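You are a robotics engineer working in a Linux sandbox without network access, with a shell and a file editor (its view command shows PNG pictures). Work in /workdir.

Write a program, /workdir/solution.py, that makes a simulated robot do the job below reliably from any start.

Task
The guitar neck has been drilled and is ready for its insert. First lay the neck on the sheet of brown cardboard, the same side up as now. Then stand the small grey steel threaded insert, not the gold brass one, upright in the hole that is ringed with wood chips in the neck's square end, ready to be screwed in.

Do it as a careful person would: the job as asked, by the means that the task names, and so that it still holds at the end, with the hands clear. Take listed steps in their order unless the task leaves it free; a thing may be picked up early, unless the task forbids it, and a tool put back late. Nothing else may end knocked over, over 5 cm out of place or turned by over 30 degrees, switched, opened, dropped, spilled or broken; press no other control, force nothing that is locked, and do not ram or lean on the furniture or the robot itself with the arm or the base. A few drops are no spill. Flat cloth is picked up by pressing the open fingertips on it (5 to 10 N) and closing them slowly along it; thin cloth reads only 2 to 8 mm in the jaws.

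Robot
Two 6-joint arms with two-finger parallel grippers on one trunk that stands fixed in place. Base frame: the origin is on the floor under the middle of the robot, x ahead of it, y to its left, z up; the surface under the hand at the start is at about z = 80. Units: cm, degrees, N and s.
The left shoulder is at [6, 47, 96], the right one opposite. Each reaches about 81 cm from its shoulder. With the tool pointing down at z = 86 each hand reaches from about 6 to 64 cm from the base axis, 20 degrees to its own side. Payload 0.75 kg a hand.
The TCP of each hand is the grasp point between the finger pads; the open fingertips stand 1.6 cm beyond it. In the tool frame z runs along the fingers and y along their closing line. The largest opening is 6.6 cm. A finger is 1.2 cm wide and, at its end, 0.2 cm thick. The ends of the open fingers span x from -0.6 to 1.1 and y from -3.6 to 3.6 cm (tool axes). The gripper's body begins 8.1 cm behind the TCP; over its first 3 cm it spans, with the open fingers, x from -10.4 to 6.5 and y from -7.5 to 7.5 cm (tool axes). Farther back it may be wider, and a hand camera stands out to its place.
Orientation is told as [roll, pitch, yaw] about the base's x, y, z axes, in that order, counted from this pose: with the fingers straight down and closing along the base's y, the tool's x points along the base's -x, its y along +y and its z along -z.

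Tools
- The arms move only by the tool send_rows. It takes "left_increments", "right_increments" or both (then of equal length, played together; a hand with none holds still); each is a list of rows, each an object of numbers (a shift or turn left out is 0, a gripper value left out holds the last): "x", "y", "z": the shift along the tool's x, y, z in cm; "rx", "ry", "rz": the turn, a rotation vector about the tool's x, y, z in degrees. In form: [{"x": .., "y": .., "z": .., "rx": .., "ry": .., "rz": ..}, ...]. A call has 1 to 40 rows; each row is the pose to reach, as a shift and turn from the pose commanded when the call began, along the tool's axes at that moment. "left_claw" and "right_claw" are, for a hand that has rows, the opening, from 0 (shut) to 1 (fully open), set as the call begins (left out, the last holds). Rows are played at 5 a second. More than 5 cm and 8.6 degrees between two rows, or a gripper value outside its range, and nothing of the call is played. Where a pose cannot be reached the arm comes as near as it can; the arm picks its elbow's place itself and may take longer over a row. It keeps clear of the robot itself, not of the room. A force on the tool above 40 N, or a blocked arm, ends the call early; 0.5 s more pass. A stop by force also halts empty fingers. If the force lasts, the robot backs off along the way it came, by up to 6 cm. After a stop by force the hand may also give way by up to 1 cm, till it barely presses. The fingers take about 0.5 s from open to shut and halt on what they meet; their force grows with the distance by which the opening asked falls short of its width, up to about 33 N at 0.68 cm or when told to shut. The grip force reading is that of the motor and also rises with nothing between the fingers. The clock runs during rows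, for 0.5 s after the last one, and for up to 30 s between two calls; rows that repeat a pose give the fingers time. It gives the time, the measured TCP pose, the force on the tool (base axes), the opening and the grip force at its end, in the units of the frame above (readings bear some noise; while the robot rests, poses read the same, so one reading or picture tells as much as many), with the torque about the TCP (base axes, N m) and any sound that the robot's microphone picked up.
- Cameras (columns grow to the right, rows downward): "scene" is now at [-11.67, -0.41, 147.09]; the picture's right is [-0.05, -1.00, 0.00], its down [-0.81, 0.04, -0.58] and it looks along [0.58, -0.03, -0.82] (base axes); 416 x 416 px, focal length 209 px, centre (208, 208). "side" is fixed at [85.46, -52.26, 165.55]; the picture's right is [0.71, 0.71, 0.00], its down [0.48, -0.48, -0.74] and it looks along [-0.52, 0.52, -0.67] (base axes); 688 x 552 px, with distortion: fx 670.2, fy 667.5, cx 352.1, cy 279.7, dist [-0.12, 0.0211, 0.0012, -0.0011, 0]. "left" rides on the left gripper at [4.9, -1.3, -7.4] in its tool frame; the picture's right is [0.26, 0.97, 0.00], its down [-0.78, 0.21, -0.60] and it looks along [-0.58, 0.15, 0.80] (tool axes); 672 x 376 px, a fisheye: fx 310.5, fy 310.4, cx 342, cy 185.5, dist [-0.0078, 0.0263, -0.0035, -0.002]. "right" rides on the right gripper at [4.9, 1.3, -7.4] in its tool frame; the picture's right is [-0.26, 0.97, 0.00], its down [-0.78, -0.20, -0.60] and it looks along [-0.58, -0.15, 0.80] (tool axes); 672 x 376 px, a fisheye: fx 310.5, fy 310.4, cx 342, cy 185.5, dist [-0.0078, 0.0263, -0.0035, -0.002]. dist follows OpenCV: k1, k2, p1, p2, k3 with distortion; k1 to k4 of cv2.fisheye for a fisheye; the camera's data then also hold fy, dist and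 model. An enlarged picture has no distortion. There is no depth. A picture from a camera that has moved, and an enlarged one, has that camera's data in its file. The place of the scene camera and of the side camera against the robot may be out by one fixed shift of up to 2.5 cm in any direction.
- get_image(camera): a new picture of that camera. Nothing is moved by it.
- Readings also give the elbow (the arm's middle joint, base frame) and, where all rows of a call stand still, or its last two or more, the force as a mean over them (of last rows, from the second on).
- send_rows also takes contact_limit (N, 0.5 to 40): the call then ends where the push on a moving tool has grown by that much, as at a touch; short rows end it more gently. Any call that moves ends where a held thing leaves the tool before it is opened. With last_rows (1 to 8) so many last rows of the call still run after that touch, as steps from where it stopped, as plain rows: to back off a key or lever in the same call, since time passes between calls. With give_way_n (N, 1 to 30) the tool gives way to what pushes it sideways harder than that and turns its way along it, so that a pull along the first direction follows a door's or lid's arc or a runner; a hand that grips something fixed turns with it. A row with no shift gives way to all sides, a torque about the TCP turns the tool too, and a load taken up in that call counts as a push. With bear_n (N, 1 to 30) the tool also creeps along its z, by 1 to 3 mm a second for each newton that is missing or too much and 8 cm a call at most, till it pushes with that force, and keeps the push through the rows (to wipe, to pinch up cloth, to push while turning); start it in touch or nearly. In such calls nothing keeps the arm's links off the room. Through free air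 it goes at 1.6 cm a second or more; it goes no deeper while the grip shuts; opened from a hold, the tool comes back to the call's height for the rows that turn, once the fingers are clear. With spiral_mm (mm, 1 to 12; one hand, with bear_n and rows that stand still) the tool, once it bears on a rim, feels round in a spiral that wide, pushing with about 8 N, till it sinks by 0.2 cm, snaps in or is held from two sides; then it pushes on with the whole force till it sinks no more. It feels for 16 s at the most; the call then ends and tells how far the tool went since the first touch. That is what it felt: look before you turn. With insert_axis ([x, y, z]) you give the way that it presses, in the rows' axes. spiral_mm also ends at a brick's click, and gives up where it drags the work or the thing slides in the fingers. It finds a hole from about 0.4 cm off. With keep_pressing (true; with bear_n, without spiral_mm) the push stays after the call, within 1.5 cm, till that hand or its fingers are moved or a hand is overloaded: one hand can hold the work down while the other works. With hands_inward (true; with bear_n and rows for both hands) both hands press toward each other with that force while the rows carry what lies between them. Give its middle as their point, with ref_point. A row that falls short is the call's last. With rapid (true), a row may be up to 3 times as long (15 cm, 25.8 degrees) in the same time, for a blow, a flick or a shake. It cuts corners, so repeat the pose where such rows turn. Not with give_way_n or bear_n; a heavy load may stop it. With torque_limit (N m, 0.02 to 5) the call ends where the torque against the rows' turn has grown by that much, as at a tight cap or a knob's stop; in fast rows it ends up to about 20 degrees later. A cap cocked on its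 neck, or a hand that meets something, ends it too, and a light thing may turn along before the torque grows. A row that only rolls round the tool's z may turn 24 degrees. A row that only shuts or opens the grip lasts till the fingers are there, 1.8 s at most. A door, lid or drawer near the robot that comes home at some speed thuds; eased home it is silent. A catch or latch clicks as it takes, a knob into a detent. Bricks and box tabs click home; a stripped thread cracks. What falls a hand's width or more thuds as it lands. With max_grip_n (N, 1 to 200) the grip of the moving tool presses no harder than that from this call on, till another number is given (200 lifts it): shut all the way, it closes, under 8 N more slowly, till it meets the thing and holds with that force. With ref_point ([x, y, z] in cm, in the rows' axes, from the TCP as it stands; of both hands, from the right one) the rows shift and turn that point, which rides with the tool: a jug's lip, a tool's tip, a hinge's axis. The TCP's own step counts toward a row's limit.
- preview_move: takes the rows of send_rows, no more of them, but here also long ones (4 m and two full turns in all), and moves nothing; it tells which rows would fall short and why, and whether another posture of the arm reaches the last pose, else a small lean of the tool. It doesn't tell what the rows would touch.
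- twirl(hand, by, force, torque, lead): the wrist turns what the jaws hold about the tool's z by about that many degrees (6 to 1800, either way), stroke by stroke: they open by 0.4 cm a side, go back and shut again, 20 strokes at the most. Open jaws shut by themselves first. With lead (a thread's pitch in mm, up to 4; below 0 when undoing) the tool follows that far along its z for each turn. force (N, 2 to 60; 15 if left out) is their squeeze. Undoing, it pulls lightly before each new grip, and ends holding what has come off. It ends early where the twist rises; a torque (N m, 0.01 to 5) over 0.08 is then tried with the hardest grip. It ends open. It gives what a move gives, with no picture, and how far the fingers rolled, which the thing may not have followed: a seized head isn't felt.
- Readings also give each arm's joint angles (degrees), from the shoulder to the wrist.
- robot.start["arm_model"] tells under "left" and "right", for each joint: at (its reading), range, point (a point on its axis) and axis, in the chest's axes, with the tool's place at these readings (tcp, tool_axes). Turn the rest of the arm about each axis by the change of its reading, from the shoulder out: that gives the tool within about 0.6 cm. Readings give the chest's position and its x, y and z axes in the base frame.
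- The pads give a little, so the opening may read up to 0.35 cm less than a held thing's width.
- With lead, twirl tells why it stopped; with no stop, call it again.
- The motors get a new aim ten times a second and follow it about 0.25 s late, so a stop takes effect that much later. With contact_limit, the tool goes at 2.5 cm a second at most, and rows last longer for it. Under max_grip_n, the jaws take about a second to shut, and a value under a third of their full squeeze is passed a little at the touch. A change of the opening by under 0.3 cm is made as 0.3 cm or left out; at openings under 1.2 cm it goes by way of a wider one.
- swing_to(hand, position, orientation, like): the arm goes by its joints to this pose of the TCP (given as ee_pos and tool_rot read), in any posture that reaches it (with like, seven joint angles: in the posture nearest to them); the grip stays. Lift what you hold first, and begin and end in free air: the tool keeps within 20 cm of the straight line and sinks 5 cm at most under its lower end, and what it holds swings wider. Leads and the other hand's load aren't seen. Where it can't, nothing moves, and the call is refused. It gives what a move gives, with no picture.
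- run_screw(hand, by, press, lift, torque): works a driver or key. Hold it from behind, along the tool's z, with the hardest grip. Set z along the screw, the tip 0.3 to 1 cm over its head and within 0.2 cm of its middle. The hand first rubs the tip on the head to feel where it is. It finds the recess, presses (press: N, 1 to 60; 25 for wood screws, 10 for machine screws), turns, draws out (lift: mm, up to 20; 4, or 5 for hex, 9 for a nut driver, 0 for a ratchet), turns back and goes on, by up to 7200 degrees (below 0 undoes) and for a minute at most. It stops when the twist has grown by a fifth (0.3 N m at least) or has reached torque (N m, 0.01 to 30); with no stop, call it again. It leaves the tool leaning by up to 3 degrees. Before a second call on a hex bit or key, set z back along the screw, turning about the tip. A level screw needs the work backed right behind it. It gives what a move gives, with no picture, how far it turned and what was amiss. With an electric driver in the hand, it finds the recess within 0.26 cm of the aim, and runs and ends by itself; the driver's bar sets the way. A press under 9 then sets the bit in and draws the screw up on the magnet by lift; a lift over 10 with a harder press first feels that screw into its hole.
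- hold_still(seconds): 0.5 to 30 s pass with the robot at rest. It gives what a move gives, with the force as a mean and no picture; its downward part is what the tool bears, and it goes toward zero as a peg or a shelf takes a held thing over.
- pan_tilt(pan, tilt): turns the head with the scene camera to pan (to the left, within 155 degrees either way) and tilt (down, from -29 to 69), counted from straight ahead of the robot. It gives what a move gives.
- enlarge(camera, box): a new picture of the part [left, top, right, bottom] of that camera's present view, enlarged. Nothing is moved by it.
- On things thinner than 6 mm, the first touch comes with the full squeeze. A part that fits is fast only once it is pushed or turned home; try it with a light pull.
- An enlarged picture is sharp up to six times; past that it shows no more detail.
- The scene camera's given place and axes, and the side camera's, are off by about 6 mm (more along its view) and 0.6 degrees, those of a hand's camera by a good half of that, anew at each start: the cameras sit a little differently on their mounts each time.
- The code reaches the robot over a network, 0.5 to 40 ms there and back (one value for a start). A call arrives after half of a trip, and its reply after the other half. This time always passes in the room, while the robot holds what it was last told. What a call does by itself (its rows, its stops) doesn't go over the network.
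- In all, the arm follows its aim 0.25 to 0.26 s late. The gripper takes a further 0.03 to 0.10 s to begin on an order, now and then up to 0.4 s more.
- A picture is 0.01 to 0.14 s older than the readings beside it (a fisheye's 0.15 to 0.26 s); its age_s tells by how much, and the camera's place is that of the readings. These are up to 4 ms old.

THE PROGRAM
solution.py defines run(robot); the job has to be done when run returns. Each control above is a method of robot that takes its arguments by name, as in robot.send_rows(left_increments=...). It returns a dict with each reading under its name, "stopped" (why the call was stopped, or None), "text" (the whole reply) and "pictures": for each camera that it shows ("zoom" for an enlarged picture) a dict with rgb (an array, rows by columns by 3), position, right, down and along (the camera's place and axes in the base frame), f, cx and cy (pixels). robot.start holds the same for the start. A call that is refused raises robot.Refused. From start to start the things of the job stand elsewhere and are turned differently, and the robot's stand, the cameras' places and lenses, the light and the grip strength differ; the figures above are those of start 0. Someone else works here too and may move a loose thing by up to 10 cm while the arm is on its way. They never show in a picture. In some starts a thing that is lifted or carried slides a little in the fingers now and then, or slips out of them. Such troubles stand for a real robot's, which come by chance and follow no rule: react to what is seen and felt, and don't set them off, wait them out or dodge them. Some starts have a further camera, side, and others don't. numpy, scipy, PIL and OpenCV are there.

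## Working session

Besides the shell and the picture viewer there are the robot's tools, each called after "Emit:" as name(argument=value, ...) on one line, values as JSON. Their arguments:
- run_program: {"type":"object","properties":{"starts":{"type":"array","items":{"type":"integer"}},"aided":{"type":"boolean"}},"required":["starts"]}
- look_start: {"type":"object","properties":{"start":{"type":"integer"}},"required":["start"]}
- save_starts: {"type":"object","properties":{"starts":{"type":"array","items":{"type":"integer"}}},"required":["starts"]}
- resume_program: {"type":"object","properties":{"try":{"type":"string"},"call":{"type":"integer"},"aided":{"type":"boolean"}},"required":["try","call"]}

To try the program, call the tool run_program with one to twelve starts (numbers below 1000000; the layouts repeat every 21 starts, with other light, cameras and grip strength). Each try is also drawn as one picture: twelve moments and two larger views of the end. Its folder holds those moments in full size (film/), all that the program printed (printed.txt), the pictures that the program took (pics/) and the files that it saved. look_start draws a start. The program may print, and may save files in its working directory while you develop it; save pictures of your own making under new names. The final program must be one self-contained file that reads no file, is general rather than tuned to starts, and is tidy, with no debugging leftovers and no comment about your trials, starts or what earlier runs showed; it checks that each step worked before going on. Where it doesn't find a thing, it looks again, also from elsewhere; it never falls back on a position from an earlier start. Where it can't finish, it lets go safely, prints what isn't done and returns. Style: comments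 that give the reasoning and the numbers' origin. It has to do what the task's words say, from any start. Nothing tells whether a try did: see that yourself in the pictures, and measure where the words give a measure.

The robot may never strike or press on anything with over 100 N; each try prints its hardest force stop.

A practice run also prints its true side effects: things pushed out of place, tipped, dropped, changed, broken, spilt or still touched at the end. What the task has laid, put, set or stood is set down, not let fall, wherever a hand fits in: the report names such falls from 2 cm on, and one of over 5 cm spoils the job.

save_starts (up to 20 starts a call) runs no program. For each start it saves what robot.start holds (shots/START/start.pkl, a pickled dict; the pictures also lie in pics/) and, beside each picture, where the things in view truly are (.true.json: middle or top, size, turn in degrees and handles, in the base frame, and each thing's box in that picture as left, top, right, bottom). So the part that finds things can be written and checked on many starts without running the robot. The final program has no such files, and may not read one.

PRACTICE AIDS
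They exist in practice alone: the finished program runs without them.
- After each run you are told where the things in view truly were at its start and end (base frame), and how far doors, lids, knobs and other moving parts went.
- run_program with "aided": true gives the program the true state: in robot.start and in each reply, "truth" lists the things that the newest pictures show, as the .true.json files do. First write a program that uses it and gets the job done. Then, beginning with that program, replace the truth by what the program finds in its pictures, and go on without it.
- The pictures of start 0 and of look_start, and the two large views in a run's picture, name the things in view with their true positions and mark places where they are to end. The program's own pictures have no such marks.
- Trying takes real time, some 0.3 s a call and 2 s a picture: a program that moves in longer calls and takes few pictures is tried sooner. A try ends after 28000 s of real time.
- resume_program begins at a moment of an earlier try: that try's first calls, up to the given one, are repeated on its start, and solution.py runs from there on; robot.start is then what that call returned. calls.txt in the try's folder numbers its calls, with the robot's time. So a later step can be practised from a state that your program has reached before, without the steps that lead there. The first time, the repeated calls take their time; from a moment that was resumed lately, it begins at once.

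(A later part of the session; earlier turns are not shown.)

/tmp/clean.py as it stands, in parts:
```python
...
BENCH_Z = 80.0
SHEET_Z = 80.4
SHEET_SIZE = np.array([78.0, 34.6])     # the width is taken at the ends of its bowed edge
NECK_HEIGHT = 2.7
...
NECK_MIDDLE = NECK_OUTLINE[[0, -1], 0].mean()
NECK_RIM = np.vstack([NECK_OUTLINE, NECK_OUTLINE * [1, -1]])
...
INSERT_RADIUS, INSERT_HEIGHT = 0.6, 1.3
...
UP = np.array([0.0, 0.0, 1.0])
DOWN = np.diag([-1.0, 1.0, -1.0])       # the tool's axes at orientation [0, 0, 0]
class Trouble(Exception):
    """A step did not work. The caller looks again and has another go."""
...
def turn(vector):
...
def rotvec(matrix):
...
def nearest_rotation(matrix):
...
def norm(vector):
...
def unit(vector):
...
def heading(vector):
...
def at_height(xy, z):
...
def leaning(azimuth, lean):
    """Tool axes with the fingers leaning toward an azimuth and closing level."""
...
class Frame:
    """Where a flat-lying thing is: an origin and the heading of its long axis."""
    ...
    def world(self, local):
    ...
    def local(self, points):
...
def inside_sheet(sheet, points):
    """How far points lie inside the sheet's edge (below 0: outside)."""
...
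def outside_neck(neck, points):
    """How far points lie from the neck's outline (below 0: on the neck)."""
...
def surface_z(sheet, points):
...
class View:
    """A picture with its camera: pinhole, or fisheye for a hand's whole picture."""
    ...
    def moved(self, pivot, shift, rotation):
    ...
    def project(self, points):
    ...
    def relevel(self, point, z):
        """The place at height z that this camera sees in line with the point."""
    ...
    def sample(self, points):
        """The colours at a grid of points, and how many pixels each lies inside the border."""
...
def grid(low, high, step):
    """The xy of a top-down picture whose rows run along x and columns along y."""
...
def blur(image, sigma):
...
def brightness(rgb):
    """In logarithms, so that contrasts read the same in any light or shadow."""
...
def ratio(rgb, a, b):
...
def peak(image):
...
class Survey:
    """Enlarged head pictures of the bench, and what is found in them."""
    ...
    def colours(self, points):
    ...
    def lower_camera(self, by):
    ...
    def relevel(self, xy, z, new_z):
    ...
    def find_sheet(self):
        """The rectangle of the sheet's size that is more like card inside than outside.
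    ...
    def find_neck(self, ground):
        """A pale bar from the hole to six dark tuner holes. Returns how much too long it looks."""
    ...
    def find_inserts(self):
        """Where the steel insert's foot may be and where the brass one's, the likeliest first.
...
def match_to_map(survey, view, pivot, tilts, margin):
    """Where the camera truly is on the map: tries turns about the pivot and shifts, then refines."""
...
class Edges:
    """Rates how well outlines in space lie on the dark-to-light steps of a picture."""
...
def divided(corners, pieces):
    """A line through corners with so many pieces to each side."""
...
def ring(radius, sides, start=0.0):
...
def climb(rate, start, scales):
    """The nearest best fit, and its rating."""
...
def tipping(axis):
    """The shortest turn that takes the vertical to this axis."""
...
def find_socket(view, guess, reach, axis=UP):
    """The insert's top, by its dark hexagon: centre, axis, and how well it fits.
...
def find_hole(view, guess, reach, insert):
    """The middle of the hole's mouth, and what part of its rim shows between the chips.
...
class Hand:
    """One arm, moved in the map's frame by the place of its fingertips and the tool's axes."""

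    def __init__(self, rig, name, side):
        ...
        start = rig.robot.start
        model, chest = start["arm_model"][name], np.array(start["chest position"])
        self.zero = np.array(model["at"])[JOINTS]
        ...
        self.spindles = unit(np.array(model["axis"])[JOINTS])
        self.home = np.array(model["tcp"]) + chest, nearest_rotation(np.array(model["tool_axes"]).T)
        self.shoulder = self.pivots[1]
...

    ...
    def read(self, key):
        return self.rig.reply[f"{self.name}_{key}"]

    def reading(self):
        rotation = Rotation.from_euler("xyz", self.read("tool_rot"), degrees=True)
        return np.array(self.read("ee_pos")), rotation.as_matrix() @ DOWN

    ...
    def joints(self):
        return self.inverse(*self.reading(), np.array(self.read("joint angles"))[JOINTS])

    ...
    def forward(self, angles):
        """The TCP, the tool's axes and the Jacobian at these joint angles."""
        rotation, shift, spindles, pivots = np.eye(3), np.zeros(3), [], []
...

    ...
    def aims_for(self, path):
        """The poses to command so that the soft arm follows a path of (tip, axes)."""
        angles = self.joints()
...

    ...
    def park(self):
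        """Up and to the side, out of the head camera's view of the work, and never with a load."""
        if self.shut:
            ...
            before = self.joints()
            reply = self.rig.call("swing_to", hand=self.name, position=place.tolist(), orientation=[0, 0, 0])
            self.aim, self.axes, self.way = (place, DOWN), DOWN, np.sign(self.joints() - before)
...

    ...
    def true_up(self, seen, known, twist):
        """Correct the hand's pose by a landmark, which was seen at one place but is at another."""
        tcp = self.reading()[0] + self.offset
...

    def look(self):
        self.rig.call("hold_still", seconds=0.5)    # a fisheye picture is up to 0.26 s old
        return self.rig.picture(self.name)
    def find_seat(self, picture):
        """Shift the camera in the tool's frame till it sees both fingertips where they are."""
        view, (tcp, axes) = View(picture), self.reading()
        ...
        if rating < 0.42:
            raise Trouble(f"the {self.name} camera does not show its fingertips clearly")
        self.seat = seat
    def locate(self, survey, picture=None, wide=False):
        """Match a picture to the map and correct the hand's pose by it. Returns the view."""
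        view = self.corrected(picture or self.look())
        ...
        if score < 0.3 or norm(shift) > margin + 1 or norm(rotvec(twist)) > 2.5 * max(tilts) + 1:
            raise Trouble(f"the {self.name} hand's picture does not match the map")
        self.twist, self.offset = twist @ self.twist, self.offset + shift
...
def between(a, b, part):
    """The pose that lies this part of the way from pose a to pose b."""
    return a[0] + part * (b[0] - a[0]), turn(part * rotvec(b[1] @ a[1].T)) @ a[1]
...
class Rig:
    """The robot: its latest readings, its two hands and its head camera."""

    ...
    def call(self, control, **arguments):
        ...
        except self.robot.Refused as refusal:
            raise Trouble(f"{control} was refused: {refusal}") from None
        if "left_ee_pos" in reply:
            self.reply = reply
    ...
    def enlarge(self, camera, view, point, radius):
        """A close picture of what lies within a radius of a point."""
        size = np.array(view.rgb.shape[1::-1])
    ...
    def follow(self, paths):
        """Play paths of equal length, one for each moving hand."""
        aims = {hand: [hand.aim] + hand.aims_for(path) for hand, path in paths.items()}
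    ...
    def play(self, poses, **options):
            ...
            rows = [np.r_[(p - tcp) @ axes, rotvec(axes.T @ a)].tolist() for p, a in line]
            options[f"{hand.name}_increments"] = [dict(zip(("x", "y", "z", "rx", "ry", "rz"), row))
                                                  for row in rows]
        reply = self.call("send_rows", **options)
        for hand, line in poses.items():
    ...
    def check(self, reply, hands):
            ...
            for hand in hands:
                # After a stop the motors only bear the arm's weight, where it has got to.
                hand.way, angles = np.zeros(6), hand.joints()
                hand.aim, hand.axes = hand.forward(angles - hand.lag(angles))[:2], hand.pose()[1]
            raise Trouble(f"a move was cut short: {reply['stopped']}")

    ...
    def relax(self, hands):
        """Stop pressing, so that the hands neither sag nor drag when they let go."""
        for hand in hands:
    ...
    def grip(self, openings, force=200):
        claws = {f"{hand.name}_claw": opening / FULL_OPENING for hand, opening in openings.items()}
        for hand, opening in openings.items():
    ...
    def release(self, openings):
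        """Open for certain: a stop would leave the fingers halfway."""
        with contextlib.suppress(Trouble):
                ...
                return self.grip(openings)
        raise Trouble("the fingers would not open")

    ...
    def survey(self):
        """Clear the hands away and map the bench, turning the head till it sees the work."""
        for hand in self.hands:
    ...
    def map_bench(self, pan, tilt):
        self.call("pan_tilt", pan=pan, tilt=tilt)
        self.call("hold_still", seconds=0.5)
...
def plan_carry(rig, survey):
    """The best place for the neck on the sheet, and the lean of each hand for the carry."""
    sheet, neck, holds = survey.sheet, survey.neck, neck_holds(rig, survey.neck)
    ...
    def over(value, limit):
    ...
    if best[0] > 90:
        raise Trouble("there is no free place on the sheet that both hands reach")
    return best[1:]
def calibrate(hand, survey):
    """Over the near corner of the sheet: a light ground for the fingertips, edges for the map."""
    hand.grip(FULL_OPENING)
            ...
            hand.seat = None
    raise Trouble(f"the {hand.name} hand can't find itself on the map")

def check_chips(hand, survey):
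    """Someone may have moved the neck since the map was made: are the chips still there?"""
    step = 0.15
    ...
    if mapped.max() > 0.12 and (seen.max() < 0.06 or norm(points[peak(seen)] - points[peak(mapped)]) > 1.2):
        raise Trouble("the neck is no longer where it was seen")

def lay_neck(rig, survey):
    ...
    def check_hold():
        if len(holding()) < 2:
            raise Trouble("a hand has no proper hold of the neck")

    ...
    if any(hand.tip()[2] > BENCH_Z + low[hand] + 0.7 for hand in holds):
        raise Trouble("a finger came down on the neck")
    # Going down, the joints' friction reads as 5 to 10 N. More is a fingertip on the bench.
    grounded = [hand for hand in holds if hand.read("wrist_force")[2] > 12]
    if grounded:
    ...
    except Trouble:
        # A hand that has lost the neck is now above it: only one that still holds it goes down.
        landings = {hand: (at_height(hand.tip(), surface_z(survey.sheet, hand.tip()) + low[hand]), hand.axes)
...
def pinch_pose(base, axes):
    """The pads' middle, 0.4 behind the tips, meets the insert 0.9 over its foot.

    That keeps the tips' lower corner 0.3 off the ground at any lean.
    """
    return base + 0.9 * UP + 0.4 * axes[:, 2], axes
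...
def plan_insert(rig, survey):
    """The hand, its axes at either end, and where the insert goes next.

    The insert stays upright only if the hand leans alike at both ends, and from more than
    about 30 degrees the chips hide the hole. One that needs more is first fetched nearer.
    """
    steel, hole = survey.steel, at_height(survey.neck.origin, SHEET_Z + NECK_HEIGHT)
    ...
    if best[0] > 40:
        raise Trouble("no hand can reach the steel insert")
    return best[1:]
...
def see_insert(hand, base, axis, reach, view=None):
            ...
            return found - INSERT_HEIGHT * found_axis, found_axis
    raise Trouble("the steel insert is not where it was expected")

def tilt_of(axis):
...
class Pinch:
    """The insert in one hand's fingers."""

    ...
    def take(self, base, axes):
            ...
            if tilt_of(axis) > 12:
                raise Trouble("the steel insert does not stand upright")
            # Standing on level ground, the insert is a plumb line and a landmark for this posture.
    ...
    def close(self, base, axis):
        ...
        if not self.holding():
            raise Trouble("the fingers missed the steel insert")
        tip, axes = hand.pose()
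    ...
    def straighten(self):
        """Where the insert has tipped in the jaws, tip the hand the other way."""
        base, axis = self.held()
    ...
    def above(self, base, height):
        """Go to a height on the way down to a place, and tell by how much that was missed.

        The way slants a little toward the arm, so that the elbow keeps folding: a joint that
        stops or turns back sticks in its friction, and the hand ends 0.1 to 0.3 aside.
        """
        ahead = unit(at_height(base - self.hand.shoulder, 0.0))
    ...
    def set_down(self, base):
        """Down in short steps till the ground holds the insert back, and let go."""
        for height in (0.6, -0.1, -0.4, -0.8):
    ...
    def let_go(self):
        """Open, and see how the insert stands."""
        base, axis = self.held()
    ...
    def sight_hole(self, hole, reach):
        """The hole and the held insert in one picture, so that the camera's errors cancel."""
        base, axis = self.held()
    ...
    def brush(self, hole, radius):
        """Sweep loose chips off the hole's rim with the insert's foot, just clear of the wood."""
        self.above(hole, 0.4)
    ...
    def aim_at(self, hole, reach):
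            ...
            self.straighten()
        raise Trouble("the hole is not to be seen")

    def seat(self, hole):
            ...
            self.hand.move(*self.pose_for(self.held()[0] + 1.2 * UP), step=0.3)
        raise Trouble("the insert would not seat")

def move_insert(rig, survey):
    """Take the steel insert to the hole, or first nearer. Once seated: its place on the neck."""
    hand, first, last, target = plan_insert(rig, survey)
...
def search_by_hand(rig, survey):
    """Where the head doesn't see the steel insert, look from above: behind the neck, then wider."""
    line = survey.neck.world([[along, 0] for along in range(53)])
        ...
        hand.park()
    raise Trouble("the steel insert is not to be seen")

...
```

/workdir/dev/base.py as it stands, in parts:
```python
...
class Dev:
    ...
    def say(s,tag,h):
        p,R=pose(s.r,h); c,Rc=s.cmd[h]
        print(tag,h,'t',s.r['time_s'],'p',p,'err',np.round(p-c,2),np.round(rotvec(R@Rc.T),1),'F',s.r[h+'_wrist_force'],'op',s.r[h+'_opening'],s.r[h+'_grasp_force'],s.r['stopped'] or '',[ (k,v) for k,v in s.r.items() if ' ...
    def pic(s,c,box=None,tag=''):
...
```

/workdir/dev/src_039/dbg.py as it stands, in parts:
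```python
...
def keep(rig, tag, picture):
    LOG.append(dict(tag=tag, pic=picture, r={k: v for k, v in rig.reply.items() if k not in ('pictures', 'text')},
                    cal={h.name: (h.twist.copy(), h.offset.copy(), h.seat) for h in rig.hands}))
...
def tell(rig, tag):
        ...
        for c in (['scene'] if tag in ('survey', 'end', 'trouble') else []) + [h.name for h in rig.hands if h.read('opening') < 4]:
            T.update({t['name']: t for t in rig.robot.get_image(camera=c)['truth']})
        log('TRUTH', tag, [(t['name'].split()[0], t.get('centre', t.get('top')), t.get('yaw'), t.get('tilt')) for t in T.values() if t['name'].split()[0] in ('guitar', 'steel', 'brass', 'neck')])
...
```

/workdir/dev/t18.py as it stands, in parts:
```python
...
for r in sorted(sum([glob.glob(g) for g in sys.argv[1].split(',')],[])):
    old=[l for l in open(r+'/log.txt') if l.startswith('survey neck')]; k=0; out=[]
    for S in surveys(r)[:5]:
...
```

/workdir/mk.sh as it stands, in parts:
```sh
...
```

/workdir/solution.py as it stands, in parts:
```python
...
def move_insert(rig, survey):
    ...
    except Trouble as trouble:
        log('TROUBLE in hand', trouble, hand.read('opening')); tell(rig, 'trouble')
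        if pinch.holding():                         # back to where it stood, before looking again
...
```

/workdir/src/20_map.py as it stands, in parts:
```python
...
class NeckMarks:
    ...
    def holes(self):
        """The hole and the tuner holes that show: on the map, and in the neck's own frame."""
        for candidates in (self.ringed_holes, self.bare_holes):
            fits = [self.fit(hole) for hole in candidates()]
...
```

```bash
cd /workdir; cat > src/40_arm.py <<'E'


# ---------------------------------------------------------------- the arms

# The fingers, in tool axes, from the gripper's data and from the hand cameras' view of them.
TIP = np.array([0.4, 0.0, 1.7])         # the middle of the fingertips' end
TIP_OUTLINE = np.array([[-0.32, 0, 0.7], [-0.1, 0, 1.7], [0.92, 0, 1.7], [0.95, 0.11, 1.7],
                        [1.29, 0.81, 0]])       # one fingertip, with y counted from its pad
FULL_OPENING = 6.6
# From the arm model: the wrist lies 20 behind the TCP, and at most 60.6 from the shoulder.
# Past about 58 the arm is so straight that its joints' friction reads as a crash.
WRIST_TO_TCP = 20.0
EASY_SPAN, MAX_SPAN = 54.0, 58.0
JOINTS = [0, 1, 3, 4, 5, 6]             # of the seven readings; the third never turns
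ROW_LENGTH, ROW_ANGLE, ROWS = 4.8, 8.3, 39      # just under what send_rows takes


class Hand:
    """One arm, moved in the map's frame by the place of its fingertips and the tool's axes."""

    def __init__(self, rig, name, side):
        self.rig, self.name, self.side = rig, name, side
        start = rig.robot.start
        model, chest = start["arm_model"][name], np.array(start["chest position"])
        self.zero = np.array(model["at"])[JOINTS]
        self.pivots = np.array(model["point"])[JOINTS] + chest
        self.spindles = unit(np.array(model["axis"])[JOINTS])
        self.home = np.array(model["tcp"]) + chest, nearest_rotation(np.array(model["tool_axes"]).T)
        self.shoulder = self.pivots[1]
        self.first = self.reading()
        self.aim = self.first                       # the pose that the robot was last told
        self.axes = self.first[1]                   # the tool's axes that were last wanted
        self.shut = False                           # whether the fingers may be holding something
        self.way = np.ones(6)                       # the way each joint last turned
        self.twist, self.offset = np.eye(3), np.zeros(3)    # from the readings to the map
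        self.mount = None                           # how far the camera sits from where it reads

    # -- readings

    def read(self, key):
        return self.rig.reply[f"{self.name}_{key}"]

    def reading(self):
        rotation = Rotation.from_euler("xyz", self.read("tool_rot"), degrees=True)
        return np.array(self.read("ee_pos")), rotation.as_matrix() @ DOWN

    def pose(self):
        tcp, axes = self.reading()
        axes = self.twist @ axes
        return tcp + self.offset + axes @ TIP, axes

    def tip(self):
        return self.pose()[0]

    def as_read(self, tip, axes):
        return tip - axes @ TIP - self.offset, self.twist.T @ axes

    def joints(self):
        return self.inverse(*self.reading(), np.array(self.read("joint angles"))[JOINTS])

    # -- kinematics

    def forward(self, angles):
        """The TCP, the tool's axes and the Jacobian at these joint angles."""
        rotation, shift, spindles, pivots = np.eye(3), np.zeros(3), [], []
        for spindle, pivot, angle in zip(self.spindles, self.pivots, angles - self.zero):
            spindles.append(rotation @ spindle)
            pivots.append(rotation @ pivot + shift)
            own = turn(spindle * angle)
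            shift, rotation = shift + rotation @ (pivot - own @ pivot), rotation @ own
        tcp = rotation @ self.home[0] + shift
        jacobian = np.hstack([np.radians(np.cross(spindles, tcp - pivots)), spindles]).T
        return tcp, rotation @ self.home[1], jacobian

    def inverse(self, tcp, axes, angles):
        """The joint angles for a pose, by damped Newton steps from these."""
        for _ in range(60):
            now, now_axes, jacobian = self.forward(angles)
            miss = np.r_[tcp - now, rotvec(axes @ now_axes.T)]
            if np.abs(miss).max() < 1e-3:
                break
            step = np.linalg.solve(jacobian.T @ jacobian + 1e-5 * np.eye(6), jacobian.T @ miss)
            angles = angles + step * min(1, 15 / np.abs(step).max())
        return angles

    def wrist(self, tip, axes):
        return tip - axes @ (TIP + [0, 0, WRIST_TO_TCP]) - self.offset

    def span(self, tip, axes):
        return norm(self.wrist(tip, axes) - self.shoulder)

    def lag(self, angles):
        """How far each joint rests from its command: a fit of readings against commands.

        Friction holds a joint back whichever way it went, and the arm's weight adds to
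        that where shoulder and elbow have been lifting.
        """
        tcp, axes, _ = self.forward(angles)
        lever = norm((tcp - WRIST_TO_TCP * axes[:, 2] - self.shoulder)[:2])
        rising = np.array([-0.17, 0.018 * lever - 0.65, -0.02, -0.14, -0.18, -0.1])
        falling = np.array([0.13, 0.049 * lever + 0.26, 0.87, 0.12, 0.29, 0.12])
        return (rising + falling + self.way * (rising - falling)) / 2

    def aims_for(self, path):
        """The poses to command so that the soft arm follows a path of (tip, axes)."""
        angles = self.joints()
        stuck, aims = angles, []
        for tip, axes in path:
            angles = self.inverse(*self.as_read(tip, axes), angles)
            # Smaller turns than these aren't worth reversing a joint through its friction.
            turning = np.abs(angles - stuck) > [0.03, 0.08, 0.12, 0.08, 0.08, 0.1]
            self.way = np.where(turning, np.sign(angles - stuck), self.way)
            stuck = np.where(turning, angles, stuck)
            aims.append(self.forward(angles - self.lag(angles))[:2])
        return aims

    def take_stop(self):
        """After a stop the motors only bear the arm's weight, where it has got to."""
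        self.way, angles = np.zeros(6), self.joints()
        self.aim, self.axes = self.forward(angles - self.lag(angles))[:2], self.pose()[1]

    # -- moves

    def move(self, tip, axes=None, step=2.5):
        self.rig.move({self: (tip, self.axes if axes is None else axes)}, step)

    def grip(self, opening, force=200):
        self.rig.grip({self: opening}, force)

    def rise(self, height):
        """Straight up, and toward the shoulder as far as a stretched arm needs."""
        tip, axes = self.pose()
        if tip[2] < height - 0.5:
            tip = at_height(tip, height)
            excess = over(self.span(tip, axes), MAX_SPAN - 0.5)
            self.move(tip - excess * unit(at_height(tip - self.shoulder, 0.0)), axes, step=1.5)

    def park(self):
        """Up and to the side, out of the head camera's view of the work, and never with a load."""
        if self.shut:
            self.rig.release({self: FULL_OPENING})
        self.rise(BENCH_Z + 14)                     # a swing may sink by 5
        place = np.array([27.0, 48.0 * self.side, 110.0])
        if norm(self.aim[0] - place) > 0.01:
            before = self.joints()
            reply = self.rig.call("swing_to", hand=self.name, position=place.tolist(),
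                                  orientation=[0, 0, 0])
            self.aim, self.axes, self.way = (place, DOWN), DOWN, np.sign(self.joints() - before)
            self.rig.check(reply, [self])

    # -- the hand's camera

    def look(self):
        self.rig.call("hold_still", seconds=0.5)    # a fisheye picture is up to 0.26 s old
        return self.rig.picture(self.name)

    def on_map(self, view):
        """A view from the hand's present pose, with all that is known of its errors taken out."""
        tcp, axes = self.reading()
        return view.moved(tcp, axes @ self.mount, np.eye(3)).moved(tcp, self.offset, self.twist)

    def close_look(self, point, radius):
        """An enlarged picture round a point; the first picture tells how the camera rides."""
        (tcp, axes), (first_tcp, first_axes) = self.reading(), self.first
        whole = View(self.rig.robot.start["pictures"][self.name])
        whole = self.on_map(whole.moved(first_tcp, tcp - first_tcp, axes @ first_axes.T))
        return self.on_map(View(self.rig.enlarge(self.name, whole, point, radius)))

    def true_up(self, seen, known, twist):
        """Correct the hand's pose by a landmark, which was seen at one place but is at another."""
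        tcp = self.reading()[0] + self.offset
        self.twist = twist @ self.twist
        self.offset = self.offset + known - tcp - twist @ (seen - tcp)

    def find_mount(self, picture):
        """Shift the camera in the tool's frame till it sees both fingertips where they are."""
        view, (tcp, axes) = View(picture), self.reading()
        edges = Edges(view, brightness(view.rgb), 1.0, 0.8)
        outline = divided(TIP_OUTLINE + [0, self.read("opening") / 2, 0], 8)
        fingers = np.array([outline[::-1], outline * [1, -1, 1]])

        def rate(shifts):
            return edges.rate(tcp + (fingers - shifts[..., None, None, :]) @ axes.T).min(-1)

        # A mount is off by some 0.3 cm; 1 cm covers it.
        across = grid((-1, -1), (1, 1), 0.04).reshape(-1, 2)
        layers = (at_height(across, z) for z in np.arange(-1.2, 1.21, 0.1))
        shift = max((layer[np.argmax(rate(layer))] for layer in layers), key=rate)
        shift, rating = climb(rate, shift, np.array([0.02, 0.02, 0.05]))
        log(self.name, 'seat', shift, round(float(rating), 2))
        if rating < 0.42:                           # under half of a sharp outline
            raise Trouble(f"the {self.name} camera does not show its fingertips clearly")
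        self.mount = shift

    def locate(self, survey, picture=None, wide=False):
        """Match a picture to the map and correct the hand's pose by it. Returns the view."""
        view = self.on_map(View(picture or self.look()))
        tcp = self.reading()[0] + self.offset
        # At first the hand may be 6 degrees out and the map 3 cm; later only what posture adds.
        tilts, margin = ((-5, -2.5, 0, 2.5, 5), 5.5) if wide else ((-2, 0, 2), 2.0)
        true, score = match_to_map(survey, view, tcp, tilts, margin)
        twist = true.axes @ view.axes.T
        shift = true.pos - tcp - twist @ (view.pos - tcp)
        log(self.name, 'locate', round(float(score), 2), rotvec(twist), shift)
        if score < 0.3 or norm(shift) > margin + 1 or norm(rotvec(twist)) > 2.5 * max(tilts) + 1:
            raise Trouble(f"the {self.name} hand's picture does not match the map")
        self.twist, self.offset = twist @ self.twist, self.offset + shift
        return true


def between(a, b, part):
    """The pose that lies this part of the way from pose a to pose b."""
    return a[0] + part * (b[0] - a[0]), turn(part * rotvec(b[1] @ a[1].T)) @ a[1]


def in_steps(legs, length, angle):
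    """For each hand's leg (from pose, to pose), equally many steps, none over these limits."""
    count = 1 + int(max(max(norm(b[0] - a[0]) / length, norm(rotvec(b[1] @ a[1].T)) / angle)
                        for a, b in legs.values()))
    return {hand: [between(*leg, (i + 1) / count) for i in range(count)]
            for hand, leg in legs.items()}


class Rig:
    """The robot: its latest readings, its two hands and its head camera."""

    def __init__(self, robot):
        self.robot, self.reply = robot, robot.start
        self.hands = Hand(self, "left", 1), Hand(self, "right", -1)
        self.gazes = [(0, 50), (12, 48), (-12, 52)]     # the head's pan and tilt, tried in turn
        self.head_drop = None                           # how much lower the head is than it reads

    def call(self, control, **arguments):
        try:
            reply = getattr(self.robot, control)(**arguments)
        except self.robot.Refused as refusal:
            raise Trouble(f"{control} was refused: {refusal}") from None
        if "left_ee_pos" in reply:
            self.reply = reply
        return reply

    def picture(self, camera):
        return self.call("get_image", camera=camera)["pictures"][camera]

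    def enlarge(self, camera, view, point, radius):
        """A close picture of what lies within a radius of a point."""
        size = np.array(view.rgb.shape[1::-1])
        half = min(int(radius * view.pixels_per_cm(point)), size.min() // 2 - 1)
        middle = np.clip(np.round(view.project(point)), half, size - half)
        box = [int(edge) for edge in np.r_[middle - half, middle + half]]
        return self.call("enlarge", camera=camera, box=box)["pictures"]["zoom"]

    # -- moves, for one hand or for both together

    def play(self, aims, **options):
        for hand, line in aims.items():
            tcp, axes = hand.aim
            rows = [np.r_[(p - tcp) @ axes, rotvec(axes.T @ a)].tolist() for p, a in line]
            options[f"{hand.name}_increments"] = [dict(zip(("x", "y", "z", "rx", "ry", "rz"), row))
                                                  for row in rows]
        reply = self.call("send_rows", **options)
        for hand, line in aims.items():
            hand.aim = line[-1]
        self.check(reply, aims)

    def check(self, reply, hands):
        if reply["stopped"]:
            log('STOP', reply["stopped"], [(h.name, h.tip(), h.read('opening')) for h in hands])
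            for hand in hands:
                hand.take_stop()
            raise Trouble(f"a move was cut short: {reply['stopped']}")

    def follow(self, paths):
        """Play paths of equal length, one for each moving hand."""
        corners = {hand: [hand.aim, *hand.aims_for(path)] for hand, path in paths.items()}
        aims = {hand: [] for hand in paths}
        for legs in zip(*map(itertools.pairwise, corners.values())):
            for hand, steps in in_steps(dict(zip(paths, legs)), ROW_LENGTH, ROW_ANGLE).items():
                aims[hand] += steps
        for hand, path in paths.items():
            hand.axes = path[-1][1]
        while any(aims.values()):
            # The last row is played twice, so that the arm has settled when it is read.
            self.play({hand: line[:ROWS] + line[:ROWS][-1:] for hand, line in aims.items()})
            aims = {hand: line[ROWS:] for hand, line in aims.items()}
        for hand, path in paths.items():
            log('  ', hand.name, 'at', hand.tip(), 'miss', hand.tip() - path[-1][0], rotvec(hand.pose()[1] @ hand.axes.T), 'F', hand.read('wrist_force'), hand.read('opening'))

    def move(self, goals, step=2.5):
        """Straight lines from where the hands are to (tip, axes), at so many cm a row."""
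        legs = {hand: (hand.pose(), goal) for hand, goal in goals.items()}
        self.follow(in_steps(legs, step, 5))

    def relax(self, hands):
        """Stop pressing, so that the hands neither sag nor drag when they let go."""
        for hand in hands:
            hand.way = np.zeros(6)
        self.follow({hand: [hand.pose()] for hand in hands})

    def grip(self, openings, force=200):
        """Set the fingers, for 1.6 s: under a force limit they take a second, and start late."""
        claws = {f"{hand.name}_claw": opening / FULL_OPENING for hand, opening in openings.items()}
        for hand, opening in openings.items():
            hand.shut |= opening == 0
        self.play({hand: [hand.aim] * 8 for hand in openings}, max_grip_n=force, **claws)
        for hand, opening in openings.items():
            hand.shut = opening == 0
        log('grip', [(hand.name, hand.read('opening'), hand.read('grasp_force'), hand.tip()) for hand in openings])

    def release(self, openings):
        """Open for certain: a stop would leave the fingers halfway."""
        with contextlib.suppress(Trouble):
            self.relax(openings)
        for _ in range(3):
            with contextlib.suppress(Trouble):
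                self.grip(openings)
                return
        raise Trouble("the fingers would not open")

    # -- the head

    def survey(self):
        """Clear the hands away and map the bench, turning the head till it sees the work."""
        for hand in self.hands:
            hand.park()
        for _ in self.gazes[1:]:
            with contextlib.suppress(Trouble):
                return self.map_bench(*self.gazes[0])
            self.look_elsewhere()
        return self.map_bench(*self.gazes[0])

    def look_elsewhere(self):
        self.gazes.append(self.gazes.pop(0))

    def head_view(self, picture):
        return View(picture).moved(0, -(self.head_drop or 0) * UP, np.eye(3))

    def map_bench(self, pan, tilt):
        self.call("pan_tilt", pan=pan, tilt=tilt)
        self.call("hold_still", seconds=0.5)
        whole = self.head_view(self.picture("scene"))
        # Tiles 40 cm across have all the detail that the camera gives; turned, it sees one more.
        tiles = [(31, y) for y in (-58, -29, 0, 29, 58)] + [(61, y) for y in (-33, 2, 37)]
        tiles += [(26, 72 * np.sign(pan))] if pan else []
        survey = Survey([self.head_view(self.enlarge("scene", whole, at_height(tile, BENCH_Z), 20))
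                         for tile in tiles])
        scale = survey.find_neck(BENCH_Z)
        if self.head_drop is None:
            # The neck's known length tells how high the camera really is.
            self.head_drop = (survey.eye[2] - BENCH_Z - NECK_HEIGHT) * (1 - 1 / scale)
            survey.lower_camera(self.head_drop)
        survey.find_sheet()
        survey.find_neck(surface_z(survey.sheet, survey.neck.world([NECK_MIDDLE, 0])))
        survey.steel, survey.brass = (next(iter(feet), None) for feet in survey.find_inserts())
        log('survey neck', survey.neck.origin, survey.neck.yaw, 'sheet', survey.sheet.origin, survey.sheet.yaw, 'steel', survey.steel, survey.brass, scale)
        return survey


def calibrate(hand, survey):
    """Over the near corner of the sheet: a light ground for the fingertips, edges for the map."""
    hand.grip(FULL_OPENING)
    for outward, inside, height in ((20, 2, 14), (15, 4, 17), (18, -1, 11)):
        across = SHEET_SIZE[1] / 2 - inside
        spots = survey.sheet.world([[outward * hand.side, way * across] for way in (-1, 1)])
        spot = at_height(spots[np.argmin(spots[:, 0])], SHEET_Z + height)
        try:
            hand.move(spot, leaning(heading(spot - hand.shoulder), 0), step=4)
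            picture = hand.look()
            hand.find_mount(picture)
            hand.locate(survey, picture, wide=True)
            return
        except Trouble:
            log('TROUBLE calibrating', hand.name)
            hand.mount = None
    raise Trouble(f"the {hand.name} hand can't find itself on the map")
E
cat > src/50_neck.py <<'E'


# ---------------------------------------------------------------- step 1: the neck

# The hands hold the square heel behind the hole, and the shaft just short of the nut.
HEEL_GRIP, HEAD_GRIP = -3.0, 38.5
LEANS = np.arange(10, 39, 2)            # leaning more, the camera's mount would touch the head
# The lift clears the inserts by 1.5 and no more, so that the neck has little to fall.
LIFT = SHEET_Z - BENCH_Z + INSERT_HEIGHT + 1.5
# The parts of the way ahead and sideways: mostly sideways first, as tools stand beside the sheet.
STAGES = ((0, 0), (0.05, 0.2), (0.12, 0.55), (0.25, 0.87), (0.6, 1), (1, 1))


def neck_holds(rig, neck):
    """For each hand, the heel's first: where along the neck it grips, and which way it leans."""
    heel, head = rig.hands if neck.axes[1, 0] < 0 else rig.hands[::-1]
    return {heel: (HEEL_GRIP, 0), head: (HEAD_GRIP, 180)}


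def hold_pose(neck, hold, lean, z):
    along, facing = hold
    return at_height(neck.world([along, 0]), z), leaning(neck.yaw + facing, lean)


def place_costs(survey, turned, holes):
    """How poor places for the neck are: near the sheet's edge or an insert. Over 90 won't do.

    The places are those of the hole, for a neck that lies like the one at the origin.
    """
    margin = inside_sheet(survey.sheet, holes[:, None] + turned.world(NECK_RIM)).min(-1)
    off_centre = norm(holes + turned.world([NECK_MIDDLE, 0]) - survey.sheet.origin)
    costs = np.where(margin < 0.5, np.inf, 2 * over(2, margin) + 0.05 * off_centre)
    for insert, room in ((survey.steel, 3.2), (survey.brass, 2.6)):     # fingers go round the steel
        if insert is not None:
            gap = outside_neck(turned, insert[:2] - holes)
            costs += 3 * over(room, gap) + 100 * (gap < 1.8)
    return costs


def reach_costs(survey, turned, holes, hand, hold, lean):
    """How awkward it is for a hand to take the neck to such places at this lean."""
    tip, axes = hold_pose(turned, hold, lean, SHEET_Z + 3)
    tips = tip + at_height(holes, 0.0)
    at_first = hand.span(*hold_pose(survey.neck, hold, lean, BENCH_Z + 7))
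    span = np.maximum(hand.span(tips, axes), at_first)
    costs = 0.3 * over(span, EASY_SPAN) ** 2 + 20 * over(span, MAX_SPAN) + 0.03 * lean
    if hand.side < 0:                   # the drill press's table overhangs the sheet's right end
        costs += 0.7 * over(np.abs(survey.sheet.local(hand.wrist(tips, axes))[:, 0]), 25)
    if hold[0] == HEEL_GRIP:            # this hand will also have to reach the hole, leaning little
        costs += over(norm(holes - hand.shoulder[:2]), 62)
    return costs


def plan_carry(survey, holds):
    """The best place for the neck on the sheet, and the lean of each hand for the carry."""
    sheet, neck = survey.sheet, survey.neck
    square = neck.yaw + (sheet.yaw - neck.yaw + 90) % 180 - 90
    middles = sheet.world(grid((-7, -14), (7.1, 14.1), 0.5).reshape(-1, 2))
    plans = []
    for skew in range(-12, 13, 2):
        turned = Frame((0, 0), square + skew)
        holes = middles - turned.world([NECK_MIDDLE, 0])
        costs, leans = place_costs(survey, turned, holes) + 0.03 * abs(skew), {}
        for hand, hold in holds.items():
            by_lean = [reach_costs(survey, turned, holes, hand, hold, lean) for lean in LEANS]
            costs, leans[hand] = costs + np.min(by_lean, 0), LEANS[np.argmin(by_lean, 0)]
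        i = np.argmin(costs)
        plans.append((costs[i], Frame(holes[i], turned.yaw), {h: leans[h][i] for h in holds}))
    cost, place, leans = min(plans, key=lambda plan: plan[0])
    log('plan', cost, place.origin, place.yaw, list(leans.values()))
    if cost > 90:
        raise Trouble("there is no free place on the sheet that both hands reach")
    return place, leans


def check_chips(hand, survey):
    """Someone may have moved the neck since the map was made: are the chips still there?"""
    step = 0.15
    points = at_height(survey.neck.origin + grid((-6, -6), (6, 6), step), BENCH_Z + NECK_HEIGHT)

    def heap(rgb):
        red = ratio(rgb, 0, 1)
        redder = blur(np.clip(red - np.median(red), 0, 0.4), 1.5 / step)
        return redder.max(), points[peak(redder)]

    mapped, was_at = heap(survey.colours(points)[0])
    seen, is_at = heap(hand.on_map(View(hand.look())).sample(points)[0])
    log('chips', was_at, mapped, is_at, seen)
    # A whole heap rates over 0.2. Without one, only the fingers can tell that the neck is there.
    if mapped > 0.12 and (seen < 0.06 or norm(is_at - was_at) > 1.2):
        raise Trouble("the neck is no longer where it was seen")


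class Carry:
    """The neck's trip, with a hand near each end: its length would twist it out of one."""

    def __init__(self, rig, survey):
        self.rig, self.survey, self.holds = rig, survey, neck_holds(rig, survey.neck)
        self.place, self.leans = plan_carry(survey, self.holds)
        # The 1 cm wide tips grip low, where the sides are steep: their lower corner is 0.5 up.
        self.low = {hand: 0.5 + 0.5 * np.sin(np.radians(lean)) for hand, lean in self.leans.items()}

    def poses(self, neck, height):
        return {hand: hold_pose(neck, hold, self.leans[hand], BENCH_Z + self.low[hand] + height)
                for hand, hold in self.holds.items()}

    def holding(self):
        """The hands whose opening is the neck's width; the pads give by up to 0.35."""
        return [hand for hand, (along, _) in self.holds.items()
                if abs(hand.read("opening") - 2 * half_width(along)) < 0.6]

    def check_hold(self):
        if len(self.holding()) < 2:
            raise Trouble("a hand has no proper hold of the neck")

    def approach(self):
        """Bring the open fingers down round the neck."""
        rig, neck, hands = self.rig, self.survey.neck, list(self.holds)
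        rig.grip(dict.fromkeys(hands, FULL_OPENING))
        rig.move(self.poses(neck, 9.4), step=4)
        for hand in hands:
            hand.locate(self.survey)
        rig.move(self.poses(neck, 3.8), step=1.2)
        check_chips(hands[0], self.survey)
        rig.move(self.poses(neck, 0), step=0.5)
        if any(hand.tip()[2] > BENCH_Z + self.low[hand] + 0.7 for hand in hands):
            raise Trouble("a finger came down on the neck")
        # Going down, the joints' friction reads as 5 to 10 N. More is a fingertip on the bench.
        grounded = [hand for hand in hands if hand.read("wrist_force")[2] > 12]
        if grounded:
            for hand in grounded:
                hand.offset[2] -= 0.3
            rig.move(self.poses(neck, 0))

    def cross(self):
        """Lift, carry and lower. What the load makes an arm sag is added to the next stage."""
        neck, place, sag = self.survey.neck, self.place, dict.fromkeys(self.holds, 0.2)
        for ahead, aside in STAGES:
            self.check_hold()
            goals = self.poses(Frame(neck.origin + (ahead, aside) * (place.origin - neck.origin),
                                     neck.yaw + ahead * (place.yaw - neck.yaw)), LIFT)
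            raised = {hand: (tip + sag[hand] * UP, axes) for hand, (tip, axes) in goals.items()}
            self.rig.move(raised, step=1.2 if ahead else 0.5)
            for hand, (tip, _) in goals.items():
                sag[hand] += 0.6 * (tip - hand.tip())[2]
        self.check_hold()
        # The hands' height is good to 0.3, so that much lower the neck is sure to lie.
        self.rig.move(self.poses(place, SHEET_Z - BENCH_Z - 0.3), step=0.3)

    def land(self):
        """A hand that has lost the neck is now above it: only one that still holds it goes down."""
        goals = {}
        for hand in self.holding():
            ground = surface_z(self.survey.sheet, hand.tip())
            goals[hand] = at_height(hand.tip(), ground + self.low[hand]), hand.axes
        if goals:
            self.rig.move(goals, step=0.3)


def lay_neck(rig, survey):
    carry = Carry(rig, survey)
    carry.approach()
    try:
        rig.grip(dict.fromkeys(carry.holds, 0))
        carry.cross()
    except Trouble:
        carry.land()
        raise
    finally:
        rig.release(dict.fromkeys(carry.holds, FULL_OPENING))
        clear = {hand: (at_height(hand.tip(), BENCH_Z + 5), hand.axes) for hand in carry.holds}
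        rig.move(clear, step=0.7)
E
cat > src/60_insert.py <<'E'


# ---------------------------------------------------------------- step 2: the insert

PINCH_OPENING = 3.0                     # 0.9 of room on either side of the insert
PINCH_FORCE = 20                        # firm for a few grams of steel, and shut gently
SOCKET_FIT, HOLE_FIT = 0.68, 0.2        # true fits rate about 0.85 and 0.45, false ones 0.5 and 0.1
CLOSE_UP = 1.9                          # the radius that an enlarged picture shows in full detail
# The edges of the fingers at that opening, and the camera's lower corners, in tool axes.
HULL = np.array([[x, side * y, TIP[2] - back] for back in np.arange(0, 8, 0.7) for side in (-1, 1)
                 for x in (-0.1 - 0.22 * back, 0.95 + 0.2 * back)
                 for y in (0.6, PINCH_OPENING / 2 + 0.2 + 0.42 * back)]
                + [[6.5, y, -8.1] for y in np.arange(-3.5, 3.6, 1)])


def on_neck(foot):
    return foot[2] > (SHEET_Z + NECK_TOP) / 2


def pinch_tip(foot, axes):
    """The pads' middle, 0.4 behind the tips, meets the insert 0.9 over its foot.

    That keeps the tips' lower corner 0.3 off the ground at any lean.
    """
    return foot + 0.9 * UP + 0.4 * axes[:, 2]


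def pinch_cost(hand, survey, foot, axes):
    """How awkward a pinch is, in stretch and in room for the fingers; over 10 it is doubtful."""
    tip = pinch_tip(foot, axes)
    span, points = hand.span(tip, axes), tip + (HULL - TIP) @ axes.T
    stretch = 0.3 * over(span, EASY_SPAN) ** 2 + 10 * over(span, MAX_SPAN)
    if on_neck(foot):                               # nothing else is as high
        return stretch
    obstacles = [(outside_neck(survey.neck, points), NECK_TOP)]
    if survey.brass is not None:
        beside = norm(points[:, :2] - survey.brass[:2]) - INSERT_RADIUS
        obstacles.append((beside, SHEET_Z + INSERT_HEIGHT))
    room = min(np.maximum(beside, points[:, 2] - top).min() for beside, top in obstacles)
    return stretch + 14 * over(0.8, room)


def best_pinch(hand, survey, foot, lean, swerves=range(-90, 91, 15)):
    """The least awkward pinch at this lean: cost and axes. In line with the arm is best."""
    toward = heading(foot - hand.shoulder)
    choices = [(0.03 * abs(swerve), leaning(toward + swerve, lean)) for swerve in swerves]
    return min(((extra + pinch_cost(hand, survey, foot, axes), axes) for extra, axes in choices),
               key=lambda choice: choice[0])


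def best_route(hand, survey, lean, targets, extras):
    """The cheapest trip to one of the targets: cost, hand, its axes at either end, target."""
    cost, first = best_pinch(hand, survey, survey.steel, lean)
    ends = [best_pinch(hand, survey, target, lean, [0]) for target in targets]
    i = np.argmin([more + extra for (more, _), extra in zip(ends, extras)])
    return cost + ends[i][0] + extras[i], hand, first, ends[i][1], targets[i]


def staged_routes(rig, survey, setter, hole):
    """For each hand, the best trip to a level place from which the setter takes it easily."""
    sheet, steel = survey.sheet, survey.steel
    spots = (sheet.origin + grid((-26, -33), (15, 33.1), 1.5)).reshape(-1, 2)
    spots = spots[(np.abs(inside_sheet(sheet, spots)) > 2) & (outside_neck(survey.neck, spots) > 3)]
    spots = at_height(spots, surface_z(sheet, spots))
    onward = np.array([min(best_pinch(setter, survey, spot, lean, [0])[0] + 0.1 * (lean - 20)
                           for lean in (20, 28)) for spot in spots])
    # Short ways are better, and the sheet is better than the bench in front of it.
    onward += 0.08 * norm(spots - steel) + 0.04 * norm(spots - hole) + 2 * (spots[:, 2] < SHEET_Z)
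    for hand in rig.hands:
        costs = {lean: best_pinch(hand, survey, steel, lean)[0] + 0.12 * lean
                 for lean in range(12, 57, 2)}
        lean = min(costs, key=costs.get)
        yield best_route(hand, survey, lean, spots, onward + 0.03 * lean)


def plan_insert(rig, survey):
    """The hand, its axes at either end, and where the insert goes next.

    The insert stays upright only if the hand leans alike at both ends, and from more than
    about 30 degrees the chips hide the hole. One that needs more is first fetched nearer.
    """
    hole = at_height(survey.neck.origin, NECK_TOP)
    setter = min(rig.hands, key=lambda hand: norm(hole - hand.shoulder))
    best = min((best_route(setter, survey, lean, [hole], [0.06 * abs(lean - 18)])
                for lean in range(12, 31, 2)), key=lambda route: route[0])
    log('direct', best[0], np.degrees(np.arccos(-best[2][2, 2])))
    if best[0] > 3.5:                               # about what a second trip costs
        routes = [best] if best[0] < 10 else []
        best = min([*routes, *staged_routes(rig, survey, setter, hole)], key=lambda route: route[0])
        log('staged', best[0], best[1].name, np.degrees(np.arccos(-best[2][2, 2])), best[4])
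    if best[0] > 40:                                # the arm would be all but straight
        raise Trouble("no hand can reach the steel insert")
    return best[1:]


def see_insert(hand, foot, axis, reach, view=None):
    """The foot and the axis of the insert that is within reach of here."""
    top = foot + INSERT_HEIGHT * axis
    view = view or hand.close_look(top, max(CLOSE_UP, reach + 0.8))
    if unit(view.pos - top) @ axis < 0.2:           # past 78 degrees its top is too thin to fit
        return foot, axis
    for tilt in (0, 15, -15, 30, -30):              # in the jaws it can only tip about their line
        tipped = turn(tilt * hand.axes[:, 1]) @ axis
        found, found_axis, rating = find_socket(view, top, reach, tipped)
        log('socket', found - top, np.degrees(found_axis[:2]), round(float(rating), 2), tilt)
        dump('socket', view, top, reach, tipped, found, found_axis, rating)
        # A false fit would hardly be just where the insert is expected, so there less will do.
        as_expected = norm(found - top) < 0.3 and tilt_of(tipping(axis).T @ found_axis) < 5
        if rating > SOCKET_FIT - 0.2 * as_expected:
            return found - INSERT_HEIGHT * found_axis, found_axis
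    raise Trouble("the steel insert is not where it was expected")


class Pinch:
    """The insert in one hand's fingers."""

    def __init__(self, hand, survey):
        self.hand, self.rig, self.survey = hand, hand.rig, survey
        self.foot = self.axis = None                # in tool axes, from the fingertips

    def holding(self):
        """Whether the opening is the insert's width, less the 0.1 that the pads give."""
        return abs(self.hand.read("opening") - (2 * INSERT_RADIUS - 0.1)) < 0.25

    def held(self):
        tip, axes = self.hand.pose()
        return tip + axes @ self.foot, axes @ self.axis

    def measure(self, view=None):
        """See how the insert sits in the fingers, where it may slide at any time."""
        foot, axis = see_insert(self.hand, *self.held(), 0.7, view)
        tip, axes = self.hand.pose()
        self.foot, self.axis = (foot - tip) @ axes, axis @ axes
        log('held', self.foot, tilt_of(axis))
        return foot, axis

    def pose_for(self, foot, axes=None):
        axes = self.hand.axes if axes is None else axes
        return foot - axes @ self.foot, axes

    def take(self, foot, axes):
        """Come down on an insert that stands upright, looking on the way."""
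        hand, tip = self.hand, pinch_tip(foot, axes)
        hand.grip(PINCH_OPENING)
        hand.rise(tip[2] + 9)
        hand.move(tip + 9 * UP - 1.5 * at_height(axes[:, 2], 0.0), axes, step=4)
        for height, reach in ((4, 2.2), (1.6, 0.7)):
            hand.move(tip + height * UP, step=1.2)
            found, axis = see_insert(hand, foot, UP, reach)
            if tilt_of(axis) > 12:                  # twice what the hand's readings may be off
                raise Trouble("the steel insert does not stand upright")
            # It is a landmark for this posture, and a plumb line unless it perches on the hole.
            perched = on_neck(foot) and tilt_of(axis) > 4
            hand.true_up(found, foot, np.eye(3) if perched else tipping(axis).T)
        hand.move(tip + 0.7 * UP, step=0.3)
        self.close(*see_insert(hand, foot, UP, 0.7))

    def close(self, foot, axis):
        hand = self.hand
        hand.move(pinch_tip(foot, hand.axes), step=0.3)
        self.rig.relax([hand])
        hand.grip(0, PINCH_FORCE)
        if not self.holding():
            raise Trouble("the fingers missed the steel insert")
        tip, axes = hand.pose()
        self.foot, self.axis = (foot - tip) @ axes * [1, 0, 1], axis @ axes     # the jaws centre it
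        self.measure()

    def carry(self, foot, axes):
        """Only 1.4 over what is on the way, so that it has little to fall."""
        hand, survey, start = self.hand, self.survey, self.held()[0]
        line, floor = np.linspace(start, foot, 60), SHEET_Z
        if outside_neck(survey.neck, line).min() < 3.5:
            floor = NECK_TOP
        elif survey.brass is not None and norm(line[:, :2] - survey.brass[:2]).min() < 4:
            floor = SHEET_Z + INSERT_HEIGHT
        height = max(floor + 1.4, foot[2])
        hand.move(*self.pose_for(at_height(start, height)), step=0.5)
        swing = axes @ hand.axes.T
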